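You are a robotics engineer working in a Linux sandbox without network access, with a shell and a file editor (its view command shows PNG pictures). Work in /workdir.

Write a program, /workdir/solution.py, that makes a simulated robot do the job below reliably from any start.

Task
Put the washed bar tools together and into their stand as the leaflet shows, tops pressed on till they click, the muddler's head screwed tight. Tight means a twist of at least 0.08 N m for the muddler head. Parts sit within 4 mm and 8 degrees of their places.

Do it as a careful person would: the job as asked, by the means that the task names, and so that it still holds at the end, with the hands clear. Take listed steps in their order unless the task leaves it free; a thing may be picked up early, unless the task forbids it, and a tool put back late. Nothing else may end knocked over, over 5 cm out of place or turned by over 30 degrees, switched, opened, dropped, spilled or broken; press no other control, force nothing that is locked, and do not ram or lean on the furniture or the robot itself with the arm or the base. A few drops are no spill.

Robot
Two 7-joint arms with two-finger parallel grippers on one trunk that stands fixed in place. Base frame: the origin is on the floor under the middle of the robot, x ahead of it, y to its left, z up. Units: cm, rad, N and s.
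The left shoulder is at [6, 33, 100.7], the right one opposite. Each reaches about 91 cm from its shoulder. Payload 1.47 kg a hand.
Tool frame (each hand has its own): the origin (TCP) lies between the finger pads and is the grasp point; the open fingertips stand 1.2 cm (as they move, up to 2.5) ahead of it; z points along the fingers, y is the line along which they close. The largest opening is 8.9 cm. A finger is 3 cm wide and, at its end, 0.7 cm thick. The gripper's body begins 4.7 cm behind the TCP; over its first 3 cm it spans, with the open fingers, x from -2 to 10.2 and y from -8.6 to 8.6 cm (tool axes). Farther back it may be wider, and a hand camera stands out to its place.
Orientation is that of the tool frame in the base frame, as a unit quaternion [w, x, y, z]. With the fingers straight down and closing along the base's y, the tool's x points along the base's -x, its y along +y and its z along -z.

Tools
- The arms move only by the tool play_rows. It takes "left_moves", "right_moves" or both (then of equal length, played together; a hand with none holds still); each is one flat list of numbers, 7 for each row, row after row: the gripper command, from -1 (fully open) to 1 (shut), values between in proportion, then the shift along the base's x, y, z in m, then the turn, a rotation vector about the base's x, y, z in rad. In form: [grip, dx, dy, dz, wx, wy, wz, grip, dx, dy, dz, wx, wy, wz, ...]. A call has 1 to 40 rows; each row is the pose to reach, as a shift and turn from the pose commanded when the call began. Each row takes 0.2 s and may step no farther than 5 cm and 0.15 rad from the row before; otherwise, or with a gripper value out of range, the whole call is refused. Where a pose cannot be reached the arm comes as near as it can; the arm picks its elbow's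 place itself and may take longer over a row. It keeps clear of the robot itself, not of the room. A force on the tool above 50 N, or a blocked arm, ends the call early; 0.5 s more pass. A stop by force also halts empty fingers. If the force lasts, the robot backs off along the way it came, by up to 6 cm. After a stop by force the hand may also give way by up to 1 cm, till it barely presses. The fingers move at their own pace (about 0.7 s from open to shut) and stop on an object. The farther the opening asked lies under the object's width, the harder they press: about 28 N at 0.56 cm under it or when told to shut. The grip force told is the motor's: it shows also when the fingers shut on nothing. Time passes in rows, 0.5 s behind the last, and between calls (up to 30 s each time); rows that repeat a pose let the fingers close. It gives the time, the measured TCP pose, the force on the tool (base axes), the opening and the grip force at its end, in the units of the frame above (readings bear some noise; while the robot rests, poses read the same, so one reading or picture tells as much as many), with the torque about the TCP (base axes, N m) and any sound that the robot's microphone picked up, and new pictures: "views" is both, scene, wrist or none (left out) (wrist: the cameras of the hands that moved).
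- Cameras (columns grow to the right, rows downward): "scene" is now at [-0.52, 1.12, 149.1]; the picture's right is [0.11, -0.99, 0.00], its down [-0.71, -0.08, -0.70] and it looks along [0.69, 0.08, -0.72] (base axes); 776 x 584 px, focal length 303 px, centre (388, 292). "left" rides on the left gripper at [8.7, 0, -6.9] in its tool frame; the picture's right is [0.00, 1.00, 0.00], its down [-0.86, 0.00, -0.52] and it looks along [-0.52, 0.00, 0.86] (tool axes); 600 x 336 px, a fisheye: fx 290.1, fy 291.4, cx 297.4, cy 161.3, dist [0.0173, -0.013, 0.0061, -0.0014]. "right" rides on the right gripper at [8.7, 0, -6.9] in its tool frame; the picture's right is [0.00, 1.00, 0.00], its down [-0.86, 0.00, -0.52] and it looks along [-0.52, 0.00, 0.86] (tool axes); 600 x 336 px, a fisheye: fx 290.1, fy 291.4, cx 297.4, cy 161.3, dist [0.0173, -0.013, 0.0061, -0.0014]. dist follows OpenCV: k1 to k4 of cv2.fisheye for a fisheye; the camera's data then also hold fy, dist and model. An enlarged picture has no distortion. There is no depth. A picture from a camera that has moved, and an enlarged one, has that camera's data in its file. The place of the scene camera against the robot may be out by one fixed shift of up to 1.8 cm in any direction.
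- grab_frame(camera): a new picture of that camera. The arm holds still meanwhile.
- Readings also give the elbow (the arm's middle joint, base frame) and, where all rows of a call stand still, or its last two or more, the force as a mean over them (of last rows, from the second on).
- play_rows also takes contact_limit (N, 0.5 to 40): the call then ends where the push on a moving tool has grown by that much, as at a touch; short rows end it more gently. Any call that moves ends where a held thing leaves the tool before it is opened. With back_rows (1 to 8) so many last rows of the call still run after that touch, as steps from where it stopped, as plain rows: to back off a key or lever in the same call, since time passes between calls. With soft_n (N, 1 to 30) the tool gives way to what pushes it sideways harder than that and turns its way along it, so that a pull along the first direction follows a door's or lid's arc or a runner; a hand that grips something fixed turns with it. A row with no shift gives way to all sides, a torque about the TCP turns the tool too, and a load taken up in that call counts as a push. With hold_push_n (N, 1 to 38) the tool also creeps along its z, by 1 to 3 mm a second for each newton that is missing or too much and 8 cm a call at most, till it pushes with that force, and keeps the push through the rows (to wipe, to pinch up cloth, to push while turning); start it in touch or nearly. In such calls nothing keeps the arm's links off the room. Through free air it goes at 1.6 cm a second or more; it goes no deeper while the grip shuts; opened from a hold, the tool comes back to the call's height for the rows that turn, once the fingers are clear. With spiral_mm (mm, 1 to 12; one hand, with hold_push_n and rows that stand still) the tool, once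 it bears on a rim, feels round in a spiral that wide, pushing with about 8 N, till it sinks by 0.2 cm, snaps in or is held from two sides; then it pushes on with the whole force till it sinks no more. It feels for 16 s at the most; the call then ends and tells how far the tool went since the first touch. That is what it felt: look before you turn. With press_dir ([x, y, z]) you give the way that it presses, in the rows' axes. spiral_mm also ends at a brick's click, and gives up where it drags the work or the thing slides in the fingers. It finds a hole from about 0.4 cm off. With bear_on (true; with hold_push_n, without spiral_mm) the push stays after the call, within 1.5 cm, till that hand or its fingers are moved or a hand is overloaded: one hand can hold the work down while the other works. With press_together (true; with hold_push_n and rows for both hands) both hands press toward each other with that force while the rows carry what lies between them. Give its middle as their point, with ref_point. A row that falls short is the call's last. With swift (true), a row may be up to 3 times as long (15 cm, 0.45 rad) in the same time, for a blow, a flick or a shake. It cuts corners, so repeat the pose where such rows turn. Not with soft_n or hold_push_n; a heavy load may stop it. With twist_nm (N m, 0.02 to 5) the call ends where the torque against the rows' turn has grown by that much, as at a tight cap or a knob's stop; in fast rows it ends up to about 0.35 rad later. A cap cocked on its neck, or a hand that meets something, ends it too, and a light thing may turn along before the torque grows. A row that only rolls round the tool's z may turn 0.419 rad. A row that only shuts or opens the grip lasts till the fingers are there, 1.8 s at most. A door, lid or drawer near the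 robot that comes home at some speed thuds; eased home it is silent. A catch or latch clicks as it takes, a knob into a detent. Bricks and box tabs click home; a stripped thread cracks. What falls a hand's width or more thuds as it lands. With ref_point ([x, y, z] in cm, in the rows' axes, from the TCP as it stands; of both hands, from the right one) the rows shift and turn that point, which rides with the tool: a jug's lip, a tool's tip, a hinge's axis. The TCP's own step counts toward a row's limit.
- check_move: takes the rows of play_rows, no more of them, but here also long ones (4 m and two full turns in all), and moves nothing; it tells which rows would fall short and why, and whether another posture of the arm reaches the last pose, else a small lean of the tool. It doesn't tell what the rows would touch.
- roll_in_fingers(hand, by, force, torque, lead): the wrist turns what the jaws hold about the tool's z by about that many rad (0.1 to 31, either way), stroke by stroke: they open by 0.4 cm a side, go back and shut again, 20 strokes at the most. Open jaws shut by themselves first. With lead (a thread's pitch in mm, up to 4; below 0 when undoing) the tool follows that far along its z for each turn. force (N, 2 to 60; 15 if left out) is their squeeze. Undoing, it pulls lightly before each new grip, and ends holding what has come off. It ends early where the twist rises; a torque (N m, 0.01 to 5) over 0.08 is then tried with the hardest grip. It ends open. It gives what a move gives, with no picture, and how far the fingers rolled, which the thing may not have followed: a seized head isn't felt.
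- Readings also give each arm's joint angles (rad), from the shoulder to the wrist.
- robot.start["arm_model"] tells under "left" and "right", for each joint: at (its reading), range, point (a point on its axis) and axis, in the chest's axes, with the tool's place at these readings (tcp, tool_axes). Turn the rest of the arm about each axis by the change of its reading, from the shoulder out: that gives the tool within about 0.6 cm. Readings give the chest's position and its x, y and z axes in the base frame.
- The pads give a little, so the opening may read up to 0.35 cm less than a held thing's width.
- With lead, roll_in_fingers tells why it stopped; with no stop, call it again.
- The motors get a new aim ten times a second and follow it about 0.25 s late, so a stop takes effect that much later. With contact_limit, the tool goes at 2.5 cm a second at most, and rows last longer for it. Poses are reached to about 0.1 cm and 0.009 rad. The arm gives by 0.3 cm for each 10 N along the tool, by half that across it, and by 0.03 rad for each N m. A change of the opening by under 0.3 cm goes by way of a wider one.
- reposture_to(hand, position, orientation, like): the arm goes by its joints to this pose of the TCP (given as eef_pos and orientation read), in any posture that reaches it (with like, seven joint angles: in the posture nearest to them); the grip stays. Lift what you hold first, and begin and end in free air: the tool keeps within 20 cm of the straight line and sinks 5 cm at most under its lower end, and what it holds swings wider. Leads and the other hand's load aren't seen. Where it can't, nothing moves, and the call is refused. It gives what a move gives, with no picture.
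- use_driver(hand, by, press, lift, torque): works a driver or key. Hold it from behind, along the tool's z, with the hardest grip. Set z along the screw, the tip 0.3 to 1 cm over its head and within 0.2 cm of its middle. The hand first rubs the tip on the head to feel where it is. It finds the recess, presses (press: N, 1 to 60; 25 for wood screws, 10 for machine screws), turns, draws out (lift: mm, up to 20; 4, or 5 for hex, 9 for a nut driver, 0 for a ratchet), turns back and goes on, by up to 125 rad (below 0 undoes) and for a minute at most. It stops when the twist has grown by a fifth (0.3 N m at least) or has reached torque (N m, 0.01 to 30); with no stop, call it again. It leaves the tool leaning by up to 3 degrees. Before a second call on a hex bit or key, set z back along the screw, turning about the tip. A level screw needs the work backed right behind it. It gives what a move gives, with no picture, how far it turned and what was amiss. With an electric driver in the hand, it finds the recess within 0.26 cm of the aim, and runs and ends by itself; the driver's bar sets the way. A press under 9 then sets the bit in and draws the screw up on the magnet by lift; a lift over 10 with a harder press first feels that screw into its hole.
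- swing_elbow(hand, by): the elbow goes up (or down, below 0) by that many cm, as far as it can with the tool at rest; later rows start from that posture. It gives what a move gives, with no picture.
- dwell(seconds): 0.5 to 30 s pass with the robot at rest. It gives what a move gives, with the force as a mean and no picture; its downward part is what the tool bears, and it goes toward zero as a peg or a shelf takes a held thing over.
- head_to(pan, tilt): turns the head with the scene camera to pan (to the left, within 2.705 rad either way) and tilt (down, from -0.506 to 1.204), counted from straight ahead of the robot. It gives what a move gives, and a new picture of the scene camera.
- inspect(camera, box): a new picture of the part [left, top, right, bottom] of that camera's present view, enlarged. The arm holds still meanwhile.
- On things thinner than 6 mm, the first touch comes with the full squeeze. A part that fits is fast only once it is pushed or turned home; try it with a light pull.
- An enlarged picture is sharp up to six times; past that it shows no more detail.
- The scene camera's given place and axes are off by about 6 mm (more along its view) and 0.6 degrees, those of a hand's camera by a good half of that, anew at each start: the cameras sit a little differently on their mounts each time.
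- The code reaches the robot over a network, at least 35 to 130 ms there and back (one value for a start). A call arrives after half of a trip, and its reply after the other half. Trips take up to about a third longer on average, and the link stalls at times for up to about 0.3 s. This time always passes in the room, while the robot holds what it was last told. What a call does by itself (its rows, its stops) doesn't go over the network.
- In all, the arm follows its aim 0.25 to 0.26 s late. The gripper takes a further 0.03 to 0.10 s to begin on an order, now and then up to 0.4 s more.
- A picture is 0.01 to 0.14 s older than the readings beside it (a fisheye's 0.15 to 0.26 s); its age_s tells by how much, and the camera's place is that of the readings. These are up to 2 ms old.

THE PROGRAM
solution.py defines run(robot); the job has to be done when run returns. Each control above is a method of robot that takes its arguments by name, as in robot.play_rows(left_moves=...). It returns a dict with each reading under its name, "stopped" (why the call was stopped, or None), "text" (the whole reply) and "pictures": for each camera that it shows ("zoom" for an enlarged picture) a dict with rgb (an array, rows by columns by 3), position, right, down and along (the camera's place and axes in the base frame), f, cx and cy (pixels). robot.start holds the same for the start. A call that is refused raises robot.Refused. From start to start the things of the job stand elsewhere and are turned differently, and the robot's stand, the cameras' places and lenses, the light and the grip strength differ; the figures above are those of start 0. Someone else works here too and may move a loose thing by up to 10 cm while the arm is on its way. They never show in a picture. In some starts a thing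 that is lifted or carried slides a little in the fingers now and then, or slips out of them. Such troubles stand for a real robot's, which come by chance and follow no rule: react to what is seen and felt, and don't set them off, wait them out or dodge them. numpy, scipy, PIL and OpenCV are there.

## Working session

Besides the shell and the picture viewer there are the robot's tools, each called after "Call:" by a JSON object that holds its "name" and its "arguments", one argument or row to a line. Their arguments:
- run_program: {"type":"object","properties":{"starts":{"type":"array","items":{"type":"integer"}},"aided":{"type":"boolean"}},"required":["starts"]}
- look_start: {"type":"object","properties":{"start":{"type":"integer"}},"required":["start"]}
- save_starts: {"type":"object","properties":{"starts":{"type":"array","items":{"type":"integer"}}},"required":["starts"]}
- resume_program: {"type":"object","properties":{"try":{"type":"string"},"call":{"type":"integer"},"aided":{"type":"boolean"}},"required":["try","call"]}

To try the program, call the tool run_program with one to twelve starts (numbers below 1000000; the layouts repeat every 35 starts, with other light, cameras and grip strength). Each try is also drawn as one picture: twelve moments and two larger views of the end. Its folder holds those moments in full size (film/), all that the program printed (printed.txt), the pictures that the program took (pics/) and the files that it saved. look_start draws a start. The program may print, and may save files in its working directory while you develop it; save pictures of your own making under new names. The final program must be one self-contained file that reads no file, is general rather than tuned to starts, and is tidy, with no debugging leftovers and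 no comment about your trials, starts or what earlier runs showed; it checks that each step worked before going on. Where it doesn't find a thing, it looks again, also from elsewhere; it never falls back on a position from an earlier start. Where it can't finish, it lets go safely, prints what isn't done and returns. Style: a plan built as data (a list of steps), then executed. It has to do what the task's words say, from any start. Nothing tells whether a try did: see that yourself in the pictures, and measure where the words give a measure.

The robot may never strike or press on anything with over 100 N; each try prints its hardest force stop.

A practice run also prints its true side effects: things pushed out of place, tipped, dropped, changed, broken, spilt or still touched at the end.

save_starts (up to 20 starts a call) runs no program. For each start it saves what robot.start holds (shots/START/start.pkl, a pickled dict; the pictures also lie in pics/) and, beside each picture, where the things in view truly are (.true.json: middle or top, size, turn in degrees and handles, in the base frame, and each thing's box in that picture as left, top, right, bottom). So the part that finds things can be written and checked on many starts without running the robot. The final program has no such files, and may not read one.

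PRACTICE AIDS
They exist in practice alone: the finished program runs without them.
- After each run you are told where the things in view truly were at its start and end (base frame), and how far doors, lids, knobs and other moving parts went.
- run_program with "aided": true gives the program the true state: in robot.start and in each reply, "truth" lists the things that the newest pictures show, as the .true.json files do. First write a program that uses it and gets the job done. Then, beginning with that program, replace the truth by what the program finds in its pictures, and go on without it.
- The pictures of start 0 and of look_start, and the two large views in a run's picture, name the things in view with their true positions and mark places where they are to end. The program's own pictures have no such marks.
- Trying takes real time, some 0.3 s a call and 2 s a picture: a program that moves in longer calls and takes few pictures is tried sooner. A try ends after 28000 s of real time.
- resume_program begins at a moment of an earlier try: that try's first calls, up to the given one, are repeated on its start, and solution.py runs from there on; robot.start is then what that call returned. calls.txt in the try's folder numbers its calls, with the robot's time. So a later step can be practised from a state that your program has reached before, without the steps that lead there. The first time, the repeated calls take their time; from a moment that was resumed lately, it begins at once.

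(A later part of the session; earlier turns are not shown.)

```bash
cd /workdir/dev/src; cat p4*.py
```

```text
# --------------------------------------------------------------------------
# Pictures, and fitting shapes to them
# --------------------------------------------------------------------------

Match = namedtuple('Match', 'view points normals targets')
Fit = namedtuple('Fit', 'pose score')


def nudge(x):
    """The small motion of six numbers: a shift and a rotation vector."""
    return Pose(x[:3], turn(x[3:]))


def sample(image, uv):
    flat = uv.reshape(-1, 2).astype(np.float32)
    rows = -(-len(flat) // 1000) or 1
    grid = np.resize(flat, (rows, 1000, 2)) if len(flat) else np.zeros((1, 1000, 2), np.float32)
    values = cv2.remap(image, grid, None, cv2.INTER_LINEAR, borderMode=cv2.BORDER_REPLICATE)
    return values.reshape(rows * 1000, -1)[:len(flat)].reshape(*uv.shape[:-1], -1 if len(flat) else 3)


class Camera:
    """A camera, and the correction to its stated place."""

    def __init__(self, name, doubt):
        self.name = name
        self.doubt = np.array([doubt] * 3 + [0.012] * 3)
        self.mount = Pose()


class View:
    """A picture, where it was taken from, and the robot's parts that may stand in it, as (pose, boxes, margin)."""

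    def __init__(self, picture, camera, limbs):
        self.camera, self.limbs = camera, limbs
        u, _, vt = np.linalg.svd(np.column_stack([picture['right'], picture['down'], picture['along']]))
        self.stated = Pose(picture['position'], u @ vt)
        self.f = np.array([picture['f'], picture.get('fy', picture['f'])])
        self.centre = np.array([picture['cx'], picture['cy']]) - 0.5
        self.fisheye = picture['dist'] if picture.get('model') == 'fisheye' else None
        self.size = np.array(picture['rgb'].shape[1::-1])
        self.rgb = np.asarray(picture['rgb'])
        self.image = cv2.GaussianBlur(np.sqrt(self.rgb / self.rgb.mean() + 0.02).astype(np.float32), (0, 0), 0.8)
        self.correction, self.novel = Pose(), np.ones(self.rgb.shape[:2], np.uint8)
        self._grain, self._tint = {}, {}

    @property
    def pose(self):
        return self.stated @ self.camera.mount @ self.correction

    def project(self, points, pose=None):
        q = (pose or self.pose).local(points)
        if self.fisheye is None:
            return self.centre + self.f * q[..., :2] / np.maximum(q[..., 2:], 1e-3)
        r = norm(q[..., :2]) + 1e-9
        a = np.arctan2(r, q[..., 2])
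        bent = a * np.polyval([*self.fisheye[::-1], 1], a * a)
        return self.centre + self.f * q[..., :2] * (bent / r)[..., None]

    def rays(self, uv):
        """The ways that pixels of an enlarged picture look."""
        return unit(np.c_[(uv - self.centre) / self.f, np.ones(len(uv))] @ self.pose.R.T)

    def inside(self, uv, border=2):
        return ((uv > border) & (uv < self.size - 1 - border)).all(-1)

    def pixel_size(self, point):
        return norm(point - self.pose.p) / self.f[0]

    def clear(self, points, others):
        """Which points lie in the picture with no limb or other thing in front of them."""
        eye = self.pose.p
        shown = self.inside(self.project(points))
        for pose, boxes, margin in self.limbs:
            if shown.any():
                shown[shown] = ~boxes.hides(pose.local(points[shown]), pose.local(eye), margin)
        if not shown.any():
            return shown
        middle = points[shown].mean(0)
        way, spread = unit(middle - eye), norm(points[shown] - middle).max()
        for other in others:
            if shown.any() and norm(np.cross(other.middle - eye, way)) < other.shape.bound + spread:
                shown[shown] = ~other.shape.hides(other.pose.local(points[shown]), other.pose.local(eye), 0.05)
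        return shown

    def grain(self, blur):
        """The way edges run at each pixel, as a vector of twice their angle; short where they are faint."""
        if blur not in self._grain:
            gx, gy = (cv2.Sobel(self.image, cv2.CV_32F, *d, scale=1 / 8) for d in ((1, 0), (0, 1)))
            xx, yy, xy = (cv2.GaussianBlur(a.sum(2), (0, 0), blur) for a in (gx * gx, gy * gy, gx * gy))
            self._grain[blur] = np.dstack([xx - yy, 2 * xy]) / (xx + yy + 0.02 ** 2)[..., None]
        return self._grain[blur]

    def open_counter(self, low, high):
        """Where an enlarged picture looks past the robot onto a rectangle of the counter."""
        uv = np.mgrid[3:self.size[1]:6, 3:self.size[0]:6][::-1].transpose(1, 2, 0)
        rays, eye = self.rays(uv.reshape(-1, 2)), self.pose.p
        points = eye + rays * (COUNTER - eye[2]) / np.minimum(rays[:, 2:], -0.1)
        shown = self.clear(points, ()) & ((points[:, :2] > low) & (points[:, :2] < high)).all(1)
        return cv2.erode(cv2.resize(shown.reshape(uv.shape[:2]).astype(np.uint8), self.size), np.ones((25, 25)))

    def changes(self, earlier):
        """Where the picture differs from an earlier one of the same view."""
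        low, high = (spread(earlier.image, np.ones((3, 3))) for spread in (cv2.erode, cv2.dilate))
        changed = np.uint8(norm(cv2.GaussianBlur(self.image - np.clip(self.image, low, high), (0, 0), 1)) > 0.04)
        _, labels, stats, _ = cv2.connectedComponentsWithStats(changed)
        return cv2.dilate(changed & (stats[labels, cv2.CC_STAT_AREA] > 25), np.ones((7, 7)))

    def mark_unexplained(self, things, solid=False):
        """Take the things' edges, or all that the turned ones cover, out of what is novel."""
        for thing in things:
            uv = self.outline(thing.shape, thing.pose, [other for other in things if other is not thing], 2)[1]
            for u, v in uv:
                cv2.circle(self.novel, (round(u), round(v)), round(0.12 / self.pixel_size(thing.middle)) + 1, 0, -1)
            if solid and len(uv) and isinstance(thing.shape, Turned):
                cv2.fillConvexPoly(self.novel, cv2.convexHull(uv.round().astype(np.int32)), 0)

    def tint(self, colour):
        """Where the picture has this colour."""
        if colour not in self._tint:
            logs = np.log(cv2.GaussianBlur(self.rgb.astype(np.float32), (0, 0), 0.8) + 4)
            red, green, blue = logs.transpose(2, 0, 1)
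            values = (red - green, blue - green, logs.max(2) - np.log(np.median(self.rgb[::4, ::4]) + 4))
            within = [(value > low) & (value < high) for value, (low, high) in zip(values, COLOURS[colour])]
            self._tint[colour] = np.all(within, 0).astype(np.uint8)
        return self._tint[colour]

    def colour_votes(self, shape, pose, others=(), shifts=np.zeros((1, 3))):
        """For each shift of the pose, which of the shape's points in view have the colour they should."""
        votes = [np.zeros((len(shifts), 0))]
        for colour, local in shape.patches(pose.local(self.pose.p)):
            points = pose.apply(local)
            points = points[self.clear(points, others)]
            if len(points):
                votes.append(sample(self.tint(colour), self.project(points + shifts[:, None]))[..., 0])
        return np.hstack(votes)

    def outline(self, shape, pose, others=(), spacing=3.0):
        """Points on a shape's edges that show here (shape's frame), their pixels and normals."""
        step = max(spacing * self.pixel_size(pose.p), 0.05)
        local, tangents = shape.edges(pose.local(self.pose.p), step)
        points = pose.apply(local)
        uv = self.project(points)
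        along = self.project(points + step * tangents @ pose.R.T) - uv
        keep = self.clear(points, others) & (norm(along) > 0.2 * spacing)
        return local[keep], uv[keep], unit(along[keep])[:, ::-1] * [1, -1]

    def support(self, shape, pose, others=(), blur=0.6):
        """How well each point of a shape's outline is borne out, from -1 to 1."""
        _, uv, normals = self.outline(shape, pose, others)
        return (sample(self.grain(blur), uv)[:, :2] * doubled(normals)).sum(1)

    def match(self, shape, pose, reach, others=()):
        """Pair the points of a shape's outline with edges in the picture within reach (cm)."""
        local, uv, normals = self.outline(shape, pose, others)
        width = max(reach / self.pixel_size(pose.p), 1.5)
        offsets = np.arange(-np.ceil(width) - 1, np.ceil(width) + 1.1, 0.5)
        across = uv[:, None] + offsets[:, None] * normals[:, None]
        sideways = (normals[:, ::-1] * [1, -1])[:, None]
        colours = sum(sample(self.image, across + s * sideways) for s in (-1.2, 0, 1.2)) / 3
        slope = norm(np.gradient(colours, 0.5, axis=1))
        before, here, after = slope[:, :-2], slope[:, 1:-1], slope[:, 2:]
        merit = here / (here + 0.04) * np.exp(-0.7 * (offsets[1:-1] / width) ** 2)
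        merit *= (here >= before) & (here >= after) & (here > 0.012)
        at = (np.arange(len(uv)), merit.argmax(1))
        fine = (before[at] - after[at]) / (before[at] + after[at] - 2 * here[at] - 1e-9) / 4
        targets = (uv * normals).sum(1) + offsets[1:-1][at[1]] + fine
        found = merit[at] > 0
        return Match(self, local[found], normals[found], targets[found])


def doubled(normals):
    x, y = normals[..., 0], normals[..., 1]
    return np.stack([x * x - y * y, 2 * x * y], -1)


def misfit(match, pose, camera_pose=None):
    uv = match.view.project(pose.apply(match.points), camera_pose)
    return (uv * match.normals).sum(1) - match.targets


def settle(residuals, x, doubt):
    """Robust least squares (pixels); doubt is each unknown's prior spread about 0, and 0 fixes it."""
    x, free = x.copy(), np.flatnonzero(doubt)
    r = residuals(x)
    if len(r) < 8:
        return x
    J = np.column_stack([(residuals(x + 1e-4 * np.eye(len(x))[i]) - r) / 1e-4 for i in free])
    step, stiffness = np.zeros(len(free)), (3.0 / doubt[free]) ** 2
    for _ in range(6):
        e = r + J @ step
        weights = 1 / (1 + (e / max(1.5 * np.median(np.abs(e)), 0.4)) ** 2) ** 1.5
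        step = -np.linalg.solve((J.T * weights) @ J + np.diag(stiffness), (J.T * weights) @ r + stiffness * x[free])
    x[free] += step
    return x


def colour_factor(votes):
    return np.minimum(1, 0.2 + 1.2 * (votes.sum(1) + 2) / (votes.shape[1] + 3))


def likeness(shape, pose, views, others=()):
    """How well the views bear out a shape's edges, up to 1; few points in view count for little.

    Colours count only on the counter, as shiny parts take on the colour of the wood or fingers round them.
    """
    values = [view.support(shape, pose, others) for view in views]
    weights = np.array([len(v) / (len(v) + 30) for v in values])
    edges = sum(w * v.mean() for w, v in zip(weights, values) if len(v)) / max(weights.sum(), 0.5)
    if pose.apply(shape.skin)[:, 2].min() > COUNTER + 0.3:
        return edges
    return edges * colour_factor(np.hstack([view.colour_votes(shape, pose, others) for view in views]))[0]


def fit(shape, pose, views, doubt, reaches=(0.4, 0.25, 0.12, 0.06), others=(), frame=None):
    """Move a shape till its edges lie on those in the views.

    doubt gives the freedom along and about (rad) the axes of frame, by default the base's at the shape's foot.
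    """
    frame = frame or Pose(pose.p)
    rest, x, doubt = frame.inverse() @ pose, np.zeros(6), np.array(doubt, float)
    for reach in reaches:
        matches = [view.match(shape, frame @ nudge(x) @ rest, reach, others) for view in views]
        x = settle(lambda v: np.concatenate([misfit(m, frame @ nudge(v) @ rest) for m in matches]), x, doubt)
    pose = frame @ nudge(x) @ rest
    return Fit(pose, likeness(shape, pose, views, others))


def best_of(fits):
    return max(fits, key=lambda found: found.score, default=Fit(None, -1))


def register(view, block, others):
    """Turn a view by a hair so that the block shows where it is known to be."""
    x, doubt = np.zeros(6), np.array([0, 0, 0, 0.004, 0.004, 0])
    for reach in (0.2, 0.1):
        match, uncorrected = view.match(block.shape, block.pose, reach, others), view.stated @ view.camera.mount
        x = settle(lambda v: misfit(match, block.pose, uncorrected @ nudge(v)), x, doubt)
        view.correction = nudge(x)


def scan(view, shape, pose, shifts, others=(), blur=1.5, spacing=5.0):
    """The support for a shape at pose plus each of the shifts, which should be small against its distance."""
    local, _, normals = view.outline(shape, pose, others, spacing)
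    if len(local) < 10:
        return np.zeros(len(shifts))
    uv = view.project(pose.apply(local) + shifts[:, None])
    votes = (sample(view.grain(blur), uv) * doubled(normals)).sum(2) * view.inside(uv)
    return votes.sum(1) / (len(local) + 8) * colour_factor(view.colour_votes(shape, pose, others, shifts))


def square(half, step):
    """Level shifts that fill a square."""
    a = np.arange(-half + step / 2, half, step)
    return np.array([(x, y, 0) for x in a for y in a])


def distinct(poses, count):
    """The first few of the poses that differ from each other."""
    kept = []
    for pose in poses:
        if len(kept) < count and all(norm(pose.p - other.p) > 0.6 or pose.axis @ other.axis < 0.9 for other in kept):
            kept.append(pose)
    return kept


def proposals(shape, poses, half, views, others, count):
    """The most likely places of a shape, each within half of one of the poses."""
    found = []
    for view in views:
        for pose in poses:
            middle = pose.apply(shape.centre)
            if view.inside(view.project(middle), -20):
                size = view.pixel_size(middle)
                step = max(0.3, 2 * size)
                shifts = square(half, step)
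                scores = scan(view, shape, pose, shifts, others, blur=round(min(step / size / 2, 3)), spacing=6)
                found.append((scores.max(), pose + shifts[scores.argmax()]))
    return distinct([pose for _, pose in sorted(found, key=lambda f: -f[0])], count)


def calibrate(things, views, reaches, others=()):
    """Find together where the blocks stand and how the cameras sit on their mounts."""
    cameras = list({view.camera.name: view.camera for view in views}.values())
    starts = [thing.pose for thing in things] + [camera.mount for camera in cameras]
    doubt = np.concatenate([[2, 2, 0, 0, 0, 0.1]] * len(things) + [camera.doubt for camera in cameras])

    def put(x):
        poses = [start @ nudge(part) for start, part in zip(starts, x.reshape(-1, 6))]
        for thing, pose in zip(things, poses):
            thing.pose = pose
        for camera, pose in zip(cameras, poses[len(things):]):
            camera.mount = pose

    def residuals(x):
        put(x)
        return np.concatenate([misfit(match, thing.pose) for thing, match in matches])

    x = np.zeros(len(doubt))
    for reach in reaches:
        matches = []
        for thing, view in itertools.product(things, views):
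            pose = thing.pose
            if reach > 0.3:
                shifts = square(reach, 0.1)
                pose = pose + shifts[scan(view, thing.shape, pose, shifts, others, spacing=8).argmax()]
            matches.append((thing, view.match(thing.shape, pose, min(reach, 0.25), others)))
        x = settle(residuals, x, doubt)
        put(x)


# --------------------------------------------------------------------------
# Finding a part that lies at any tilt
# --------------------------------------------------------------------------

def pose_along(shape, middle, axis):
    """The pose of a part with this middle and axis, its x as far up as it goes."""
    across = unit(np.cross(axis, UP + [1e-4, 0, 0]))
    return Pose(middle - shape.length / 2 * axis, np.column_stack([np.cross(across, axis), across, axis]))


def end_for_end(shape, pose):
    return pose @ Pose(shape.length * UP, about_y(180))


@functools.cache
def sketches(shape, count=40, step=0.02):
    """A part's outline as seen at every ten degrees from its axis: points, and the piece that each stands for."""
    points, pieces = [], []
    for angle in range(5, 180, 10):
        outline, tangents = shape.edges(shape.centre + about_y(angle) @ (50 * UP), step)
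        picks = np.linspace(0, len(outline) - 1, count).astype(int)
        points.append(outline[picks] - shape.centre)
        pieces.append(tangents[picks] * step * len(outline) / count)
    return np.array(points), np.array(pieces)


def sketch_support(view, shape, middles, axes, blur):
    """For many poses at once, how much of a part's outline (cm) the novel edges of a view bear out."""
    to_eye = unit(view.pose.p - middles)
    across = unit(np.cross(axes, to_eye))
    frames = np.stack([np.cross(across, axes), across, axes], 1)
    angles = np.degrees(np.arccos(0.9999 * (to_eye * axes).sum(1))).astype(int) // 10
    points, pieces = (table[angles] @ frames for table in sketches(shape))
    uv = view.project(middles[:, None] + points)
    along = view.project(middles[:, None] + points + pieces) - uv
    grain = view.grain(int(np.clip(blur / view.pixel_size(middles.mean(0)), 1, 6))) * view.novel[..., None]
    votes = -(sample(grain, uv) * doubled(unit(along))).sum(2) * view.inside(uv)
    return ((votes - 0.15) * norm(along)).sum(1) * view.pixel_size(middles)


def sow(view, shape, rng, count):
    """Middles and axes of a part that has one flank on a novel edge of the view and its lowest point on a support."""
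    grain = view.grain(2).reshape(-1, 2)
    chances = view.novel.ravel() * norm(grain).astype(float) ** 2 + 1e-12
    pixels = rng.choice(len(grain), count, p=chances / chances.sum())
    uv, angles = np.c_[np.divmod(pixels, view.size[0])[::-1]], np.arctan2(*grain[pixels].T[::-1]) / 2
    rays = view.rays(uv)
    normals = unit(np.cross(rays, view.rays(uv + np.c_[-np.sin(angles), np.cos(angles)])))
    flat = unit(np.cross(normals, UP))
    slopes = np.where(rng.random(count) < 0.6, rng.choice(6, count) % 4 * np.pi / 2, rng.uniform(0, 2 * np.pi, count))
    axes = np.cos(slopes)[:, None] * flat + np.sin(slopes)[:, None] * np.cross(normals, flat)
    heights, sides = rng.uniform(0, shape.length, (count, 1)), rng.choice([-1, 1], (count, 1))
    offsets = (heights - shape.length / 2) * axes + sides * shape.radius_at(heights) * normals
    z = COUNTER + rng.choice([0, 0, 0.7, 3.9], count) + shape.sag(axes) + offsets[:, 2]
    return view.pose.p + rays * (z[:, None] - view.pose.p[2]) / rays[:, 2:] - offsets, axes


def tumbled_poses(shape, views, lead, count):
    """The most likely poses of a part, grown from the novel edges of the lead view."""
    def support(middles, axes, blur):
        off_supports = np.maximum(0, np.abs(middles[:, 2] - shape.sag(axes) - COUNTER - 2) - 2.1)
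        return sum(sketch_support(view, shape, middles, axes, blur) - 5 * off_supports for view in views)

    if lead.novel.sum() < 30:
        return []
    rng = np.random.default_rng(0)
    batches = [sow(lead, shape, rng, 3000) for _ in range(10)]
    best = np.concatenate([support(*batch, 0.3) for batch in batches]).argsort()[-150:]
    middles, axes = (np.vstack(part)[best] for part in zip(*batches))
    for spread in np.geomspace(0.5, 0.08, 10):
        noise = spread * rng.normal(size=(len(middles), 20, 8)) * (np.arange(20) > 1)[:, None]
        slides = noise[..., 6:7] * axes[:, None] + noise[..., 7:] * unit(middles - lead.pose.p)[:, None]
        tried_middles = middles[:, None] + 0.4 * noise[..., :3] + 2 * slides
        tried_axes = unit(axes[:, None] + noise[..., 3:6] / shape.bound)
        tried_axes[:, 1] *= -1
        scores = support(tried_middles.reshape(-1, 3), tried_axes.reshape(-1, 3), 0.1 + spread / 2).reshape(-1, 20)
        at = np.arange(len(middles)), scores.argmax(1)
        middles, axes = tried_middles[at], tried_axes[at]
    return distinct([pose_along(shape, middles[i], axes[i]) for i in np.argsort(-scores[at])], count)
```

```bash
cd /workdir/dev/src; cat p5*.py
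```

```text
# --------------------------------------------------------------------------
# Keeping track of where things are
# --------------------------------------------------------------------------

LOOSE = ('body', 'top', 'cap', 'bottle', 'handle', 'head', 'reamer', 'large thimble', 'small thimble')
RACKED = ('stirrer 1', 'stirrer 2', 'julep', 'pourer', 'pick 1', 'pick 2', 'pick 3', 'pick 4')
# Other things that may stand near, with the corners of the part of the counter to search, from the stand.
LEFT, BACK, RIGHT = ((-22, 20), (20, 55)), ((10, -30), (36, 35)), ((-22, -68), (22, -38))
BYSTANDERS = {'red syrup': LEFT, 'green syrup': LEFT, 'carafe': BACK, 'kettle': BACK, 'cup 1': RIGHT, 'cup 2': RIGHT}
# Parts that go on other parts: the host, the height of the part's foot on it, and how deep the two overlap.
MOUNTS = {'top': ('body', 8.9, 0.9), 'cap': ('top', 3.7, 1.45), 'pourer': ('bottle', 8.3, 1.3),
          'head': ('handle', 12.9, 0.9)}
WORK_AREA = (np.array([-22.0, -44.0]), np.array([22.0, 44.0]))
SLENDER = ('pick', 'stirrer', 'julep')
REVERSIBLE = ('cap', 'head', 'large thimble', 'small thimble')
SURE, GOOD, LIKELY, DOUBTFUL = 0.72, 0.65, 0.5, 0.33


class Goal(namedtuple('Goal', 'base point depth axes', defaults=[None])):
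    """Where a part's foot is to rest: a point of its base, that deep under the rim; with no base, in the open."""

    @property
    def pose(self):
        if not self.base:
            return Pose(self.point, self.axes)
        return Pose(self.base.pose.apply(self.point), about_z(self.base.pose.yaw))

    @property
    def host(self):
        return self.base if self.base and isinstance(self.base.shape, Turned) else None


class Eyes:
    """The three cameras."""

    def __init__(self, link, hands):
        self.link, self.hands = link, {hand.name: hand for hand in hands}
        self.cameras = {'scene': Camera('scene', 1.5), **{name: Camera(name, 0.4) for name in self.hands}}
        self.plain = {name: self._view(name, picture) for name, picture in link.readings['pictures'].items()}
        self.on_tool = {name: hand.pose.inverse() @ self.plain[name].stated for name, hand in self.hands.items()}

    def _view(self, name, picture):
        limbs = [(hand.pose, gripper(hand.gap), 0.03 if hand.name == name else 0.3) for hand in self.hands.values()]
        limbs += [(Pose(), hand.arm.limbs(hand.joints), 1.0) for hand in self.hands.values() if hand.name != name]
        return View(picture, self.cameras[name], limbs)

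    def turn_head(self, pan, tilt):
        self.plain['scene'] = self._view('scene', self.link.call('head_to', pan=pan, tilt=tilt)['pictures']['scene'])
        return self.plain['scene']

    def steady(self):
        self.link.call('dwell', seconds=0.5)

    def whole(self, name):
        return self._view(name, self.link.call('grab_frame', camera=name)['pictures'][name])

    def part(self, name, frame):
        reply = self.link.call('inspect', camera=name, box=[int(x) for x in frame])
        return self._view(name, reply['pictures']['zoom'])

    def frame(self, name, points):
        """The part of a camera's present view that takes in the points."""
        plain = self.plain[name]
        place = self.hands[name].pose @ self.on_tool[name] if name in self.hands else plain.stated
        uv = np.clip(plain.project(points, place @ plain.camera.mount), 0, plain.size)
        size = np.clip(np.ptp(uv, axis=0) + 10, 120, plain.size)
        corner = np.clip((uv.min(0) + uv.max(0) - size) / 2, 0, plain.size - size)
        return (*corner, *(corner + size))

    def zoom(self, name, points):
        return self.part(name, self.frame(name, points))

    def aim_at(self, hand, point, heading, pitch, height):
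        """The tool pose at this height from which the hand's camera sees the point above the fingers."""
        camera = Pose(R=attitude(heading, pitch)) @ self.on_tool[hand.name]
        ray = camera.R @ [0, -0.15, 1]
        return Pose(point + ray * (height + camera.p[2] - point[2]) / ray[2] - camera.p, attitude(heading, pitch))


def corners(low, high):
    return np.array(list(itertools.product(*zip(low, high))), float)


def around(point, reach):
    return point + corners([-reach] * 3, [reach] * 3)


def lattice(low, high, step):
    """The middles of level square tiles that cover a rectangle."""
    counts = np.maximum(1, np.ceil((high - low) / step))
    xs, ys = ((a + b) / 2 + step * (np.arange(n) - (n - 1) / 2) for a, b, n in zip(low, high, counts))
    return [np.array([x, y]) for x in xs for y in ys]


class World:
    """All things, and how they are found and followed in the pictures."""

    def __init__(self, hands):
        self.hands = hands
        self.things = {name: Thing(name) for name in ('stand', 'rack', *LOOSE, *RACKED, *BYSTANDERS)}
        self.stand, self.rack = self['stand'], self['rack']

    def __getitem__(self, name):
        return self.things[name]

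    def known(self, *but):
        return [thing for thing in self.things.values() if thing.pose and thing not in but]

    def missing(self):
        """The things of the job that are not found, and any other that was seen before and has gone."""
        return [thing for thing in self.things.values()
                if not thing.pose and (thing.name not in BYSTANDERS or thing.last_pose)]

    def area(self, margin=0.0):
        return self.stand.pose.p[:2] + WORK_AREA[0] - margin, self.stand.pose.p[:2] + WORK_AREA[1] + margin

    def goal(self, thing):
        """Where a part is to end."""
        if thing.name in MOUNTS:
            host, height, depth = MOUNTS[thing.name]
            return Goal(self[host], height * UP, depth)
        return Goal(self.stand, self.stand.shape.seat(thing.name, HOLE_DEPTH), HOLE_DEPTH)

    def rack_seat(self, thing):
        depth = MOUNTS[thing.name][2] if thing.name in MOUNTS else HOLE_DEPTH
        return Goal(self.rack, self.rack.shape.seat(thing.name, depth), depth)

    def homes(self, thing):
        """The seats in which a part may be found."""
        goals = [self.goal(thing)] if thing.name in LOOSE + RACKED else []
        goals += [self.rack_seat(thing)] if thing.name in RACKED else []
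        return [goal for goal in goals if goal.base.pose]

    def in_place(self, thing):
        goal = self.goal(thing)
        if not (thing.pose and goal.base.pose) or (goal.host and not self.in_place(goal.host)):
            return False
        off = thing.pose.p - goal.pose.p
        return (norm(level(off)) < 0.35 and -0.7 < off[2] < 0.35 and thing.pose.tilt < 7
                and (not thing.shape.blade or abs(wrapped(thing.pose.yaw - goal.pose.yaw, 180)) < 7))

    def sunk(self, thing):
        """How far a thing must rise to come out of whatever it stands in."""
        cloud = thing.cloud()
        foot = cloud[cloud[:, 2].argmin()]
        rims = [other.cloud()[:, 2].max() for other in self.known(thing) if (
            other.shape.solid.distance(other.pose.local(foot[None]))[0] < 0 if isinstance(other.shape, Block)
            else other.pose.p[2] < foot[2] - 1 and norm(level(thing.middle - other.middle)) < other.shape.radius)]
        return max(0, max(rims, default=0) - foot[2])

    def refit(self, thing, views, pose=None, reaches=(0.35, 0.2, 0.1, 0.06)):
        """Fit a thing that rests at about this pose, with the freedom that its support leaves it."""
        pose, others, slender = pose or thing.pose, self.known(thing), thing.kind in SLENDER
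        if isinstance(thing.shape, Block):
            doubt = (1, 1, 0, 0, 0, 0.1)
        elif pose.tilt > 12:
            doubt = (1, 1, 0, 0, 0, 0.2)
        elif pose.p[2] < COUNTER + 0.3:
            doubt = (1, 1, 0, 0, 0, 0)
        elif slender:
            doubt = (0.1, 0.1, 0, 0.05, 0.05, 0.3 if thing.shape.blade else 0)
        else:
            doubt = (0.15, 0.15, 0, 0.01, 0.01, 0)
        best = fit(thing.shape, pose, views, doubt, reaches, others)
        if slender and pose.tilt < 12 and best.score < GOOD:
            pivot = pose.apply(HOLE_DEPTH / 2 * UP)
            upright = Pose(pivot - HOLE_DEPTH / 2 * UP, about_z(pose.yaw))
            leaning = [upright.turned(turn(0.07 * way), pivot) for way in circle(0.7, 1)]
            best = best_of([best, *(fit(thing.shape, start, views, doubt, reaches, others) for start in leaning)])
        return best

    def move_block(self, block, pose):
        """Note a block's new pose; what stands in it goes along."""
        held, change = [hand.load for hand in self.hands], pose @ block.pose.inverse()
        riders = [thing for thing in self.known(block, *held) if not thing.on_counter()
                  and block.shape.solid.distance(block.pose.local(thing.pose.at_height(COUNTER + 1).p[None]))[0] < 0]
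        for thing in (block, *riders):
            thing.pose = change @ thing.pose

    def follow_block(self, block, view):
        """Refit a block in a close view."""
        others, shifts = self.known(block), square(0.6, 0.05)
        scores = scan(view, block.shape, block.anchor, shifts, others, spacing=6) - 0.6 * norm(shifts) ** 2
        found = fit(block.shape, block.anchor + shifts[scores.argmax()], [view], (0.2, 0.2, 0, 0, 0, 0), (0.1, 0.06),
                    others)
        self.move_block(block, found.pose if found.score > LIKELY else block.anchor)

    def track_block(self, block, views):
        """Follow a block in the head's views, even if it has been moved far."""
        self.move_block(block, block.anchor)
        found = self.refit(block, views)
        pose = found.pose if found.score > LIKELY else self.find_block(block, views, *self.area())
        if pose and norm(pose.apply(block.shape.skin) - block.cloud()).max() > 0.3:
            block.anchor, block.faint = pose, False
            self.move_block(block, pose)

    def refit_load(self, hand, views):
        """Find how the load sits in the fingers, where it may have slid or swung."""
        thing, tool = hand.load, hand.pose
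        pose = tool @ hand.hold
        across = unit(np.cross(tool.R[:, 1], pose.axis))
        frame = Pose(hand.pinch(pose), np.column_stack([across, np.cross(pose.axis, across), pose.axis]))

        def attempt(slide, swing, play=0.5):
            start = frame @ Pose(slide * UP, about_y(swing)) @ frame.inverse() @ pose
            doubt = (0.5, 0.1, play, 0.03, 0.2 if thing.kind in SLENDER else 0.4 * play + 0.01,
                     0.4 if thing.shape.blade else 0)
            return fit(thing.shape, start, views, doubt, (0.3, 0.15, 0.08, 0.05), self.known(thing), frame)

        unmoved, best = attempt(0, 0, play=0.01), attempt(0, 0)
        if unmoved.score < SURE:
            best = best_of(attempt(*start) for start in itertools.product((0.4, 0, -0.4, -0.8, -1.2, -1.7), fan(5, 1)))
        if best.score < LIKELY:
            starts = [*itertools.product((0, -0.6, -1.2), fan(6, 4)[3:]), *itertools.product((-2.3, -3, -3.7), fan(8, 1))]
            best = best_of([best, *(attempt(*start) for start in starts)])
        if best.score < unmoved.score + 0.04:
            best = unmoved
        if best.score > DOUBTFUL:
            hand.hold, thing.pose = tool.inverse() @ best.pose, best.pose

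    def shows(self, thing, view):
        """Whether enough of a thing is in view to tell if it is there."""
        others = self.known(thing)
        blocks = [other for other in others if isinstance(other.shape, Block)]
        edges = thing.pose.apply(thing.shape.edges(thing.pose.local(view.pose.p), 0.4)[0])
        above_holes = np.all([block.shape.solid.distance(block.pose.local(edges)) > 0 for block in blocks], 0)
        seen = view.clear(edges[above_holes], others)
        return len(seen) and seen.mean() > 0.55 and len(view.outline(thing.shape, thing.pose, others)[0]) > 25

    def check(self, things, views):
        """Follow those of the things that should show in the views; returns the ones that are not there."""
        gone = []
        for thing in things:
            telling = [view for view in views if not thing.faint and self.shows(thing, view)]
            if telling and max(likeness(thing.shape, thing.pose, [v], self.known(thing)) for v in telling) < DOUBTFUL:
                best = best_of(self.refit(thing, [view]) for view in telling)
                if best.score < DOUBTFUL:
                    gone.append(thing)
                elif best.score > LIKELY and thing.on_counter():
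                    thing.pose = best.pose
        return gone

    def on_counter(self):
        held = [hand.load for hand in self.hands]
        return [thing for thing in self.known(*held) if thing.on_counter()]

    def collides(self, thing, pose):
        """Whether a thing cannot be at this pose for another that is there."""
        cloud, middle = pose.apply(thing.shape.skin), pose.apply(thing.shape.centre)
        others = [other for other in self.known(thing) if not any(
            MOUNTS.get(a.name, [None])[0] == b.name for a, b in ((thing, other), (other, thing)))]
        return any(norm(middle - other.middle) < 1.5 or 'thimble' not in other.name
                   and (other.shape.depth(other.pose.local(cloud)) > 0.3).mean() > 0.03 for other in others)

    def assign(self, guesses, views):
        """Give things their places, surest first. guesses is a list of (thing, pose)."""
        fits = [(thing, self.refit(thing, views, pose, (0.4, 0.2, 0.1))) for thing, pose in guesses]
        for thing, found in sorted(fits, key=lambda f: -f[1].score):
            stayed = bool(thing.last_pose) and norm(found.pose.p - thing.last_pose.p) < 0.6
            enough = DOUBTFUL if stayed or (thing.name in BYSTANDERS and not thing.last_pose) else LIKELY
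            if not thing.pose and found.score > enough and not self.collides(thing, found.pose):
                thing.pose, thing.faint = found.pose, stayed

    def search_area(self, thing):
        """The corners of the part of the counter where a missing thing may be."""
        low, high = self.area()
        if not thing.last_pose:
            return low, high
        near = thing.last_pose.p[:2] - 14, thing.last_pose.p[:2] + 14
        return near if thing.name in BYSTANDERS else (np.minimum(low, near[0]), np.maximum(high, near[1]))

    def standing_guesses(self, thing, views, low, high):
        """Where within a rectangle a thing may stand on the counter, as judged from each view."""
        guesses = []
        for view in views:
            close = view.camera.name != 'scene'
            tile = 4 if close else max(7, 2 * thing.shape.radius)
            poses = [Pose([*xy, COUNTER]) for xy in lattice(low, high, tile)
                     if not close or norm(xy - view.pose.p[:2]) < 15]
            guesses += proposals(thing.shape, poses, tile / 2, [view], self.known(), 1 if close else 2)
        return [(thing, pose) for pose in guesses]

    def find_block(self, block, views, low, high):
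        """The pose of a block within a rectangle, or None."""
        poses = [Pose([*xy, COUNTER + block.shape.height], about_z(yaw))
                 for xy in lattice(low, high, 10) for yaw in fan(3, 5)]
        best = best_of(self.refit(block, views, pose, (0.8, 0.4, 0.2))
                       for pose in proposals(block.shape, poses, 5, views, self.known(block), 3))
        return best.pose if best.score > 0.4 else None

    def suspect_points(self, thing, views):
        """Where a fallen part may lie, and within what distance: by what is new in the head's views, or as it was."""
        shape, last, found = thing.shape, thing.last_pose.p, []
        for view in views:
            view.mark_unexplained(self.known(), solid=True)
            for pose in tumbled_poses(shape, [view], view, 3):
                middle, eye = pose.apply(shape.centre), view.pose.p
                point = eye + (middle - eye) * (COUNTER + 2.5 - eye[2]) / (middle[2] - eye[2])
                support = sketch_support(view, shape, middle[None], pose.axis[None], 0.12)[0]
                found.append((support / (1 + (norm(level(point - last)) / 35) ** 2), point))
        points = []
        for _, point in sorted(found, key=lambda f: -f[0])[:4]:
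            if all(norm(point - other) > 4 for other in points):
                points.append(point)
        return [(point, 3.5) for point in points] + [(level(last) + (COUNTER + 2.5) * UP, 11)]

    def fit_fallen(self, thing, head, close, point):
        """The best fit near a point of a part that may lie at any tilt."""
        shape, others = thing.shape, self.known(thing)
        head = max(head, key=lambda view: -norm(view.project(point) - view.centre))
        for view in close:
            view.mark_unexplained(others)
        views = [head, *close]
        starts = [pose for lead in views[:2] for pose in tumbled_poses(shape, views, lead, 4)]
        starts = [spun(pose, spin) for pose in distinct(starts, 6) for spin in range(0, 180 if shape.blade else 1, 45)]
        starts += [goal.pose for goal in self.homes(thing)]
        starts += [pose for _, pose in self.standing_guesses(thing, views[:2], point[:2] - 10, point[:2] + 10)]

        def attempt(pose):
            found = fit(shape, pose, views, (1, 1, 1, 0.2, 0.2, 0.3 if shape.blade else 0), (0.3, 0.15, 0.08), others,
                        pose @ Pose(shape.centre))
            possible = (found.pose.apply(shape.skin)[:, 2].min() > COUNTER - 0.5 and not self.collides(thing, found.pose)
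                        and sum(len(view.outline(shape, found.pose, others)[0]) > 25 for view in close) > 1)
            return found if possible else Fit(pose, -1)

        best = best_of(attempt(pose) for pose in starts if norm(level(pose.p - point)) < 16)
        if best.score < DOUBTFUL:
            return best
        best = best_of([best, attempt(end_for_end(shape, best.pose))])
        return self.refit(thing, views, self.at_rest(thing, best.pose), (0.15, 0.08))

    def at_rest(self, thing, pose):
        """The pose, moved onto the seat or surface that it all but rests on."""
        shape, middle = thing.shape, pose.apply(thing.shape.centre)
        for home in self.homes(thing):
            if pose.tilt < 8 and norm(home.pose.p - pose.p) < 0.5:
                return Pose(home.pose.p, about_z(pose.yaw))
        if thing.name in LOOSE and abs(pose.axis[2]) > 0.99:
            pose = pose_along(shape, middle, np.sign(pose.axis[2]) * UP)
        floors = np.array([COUNTER, *(block.pose.p[2] - z for block in (self.stand, self.rack) for z in (0, HOLE_DEPTH))])
        gaps = floors - pose.apply(shape.skin)[:, 2].min()
        gap = gaps[np.abs(gaps).argmin()] if abs(gaps[0]) > 0.45 else gaps[0]
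        return pose + gap * UP if abs(gap) < 0.5 else pose
```

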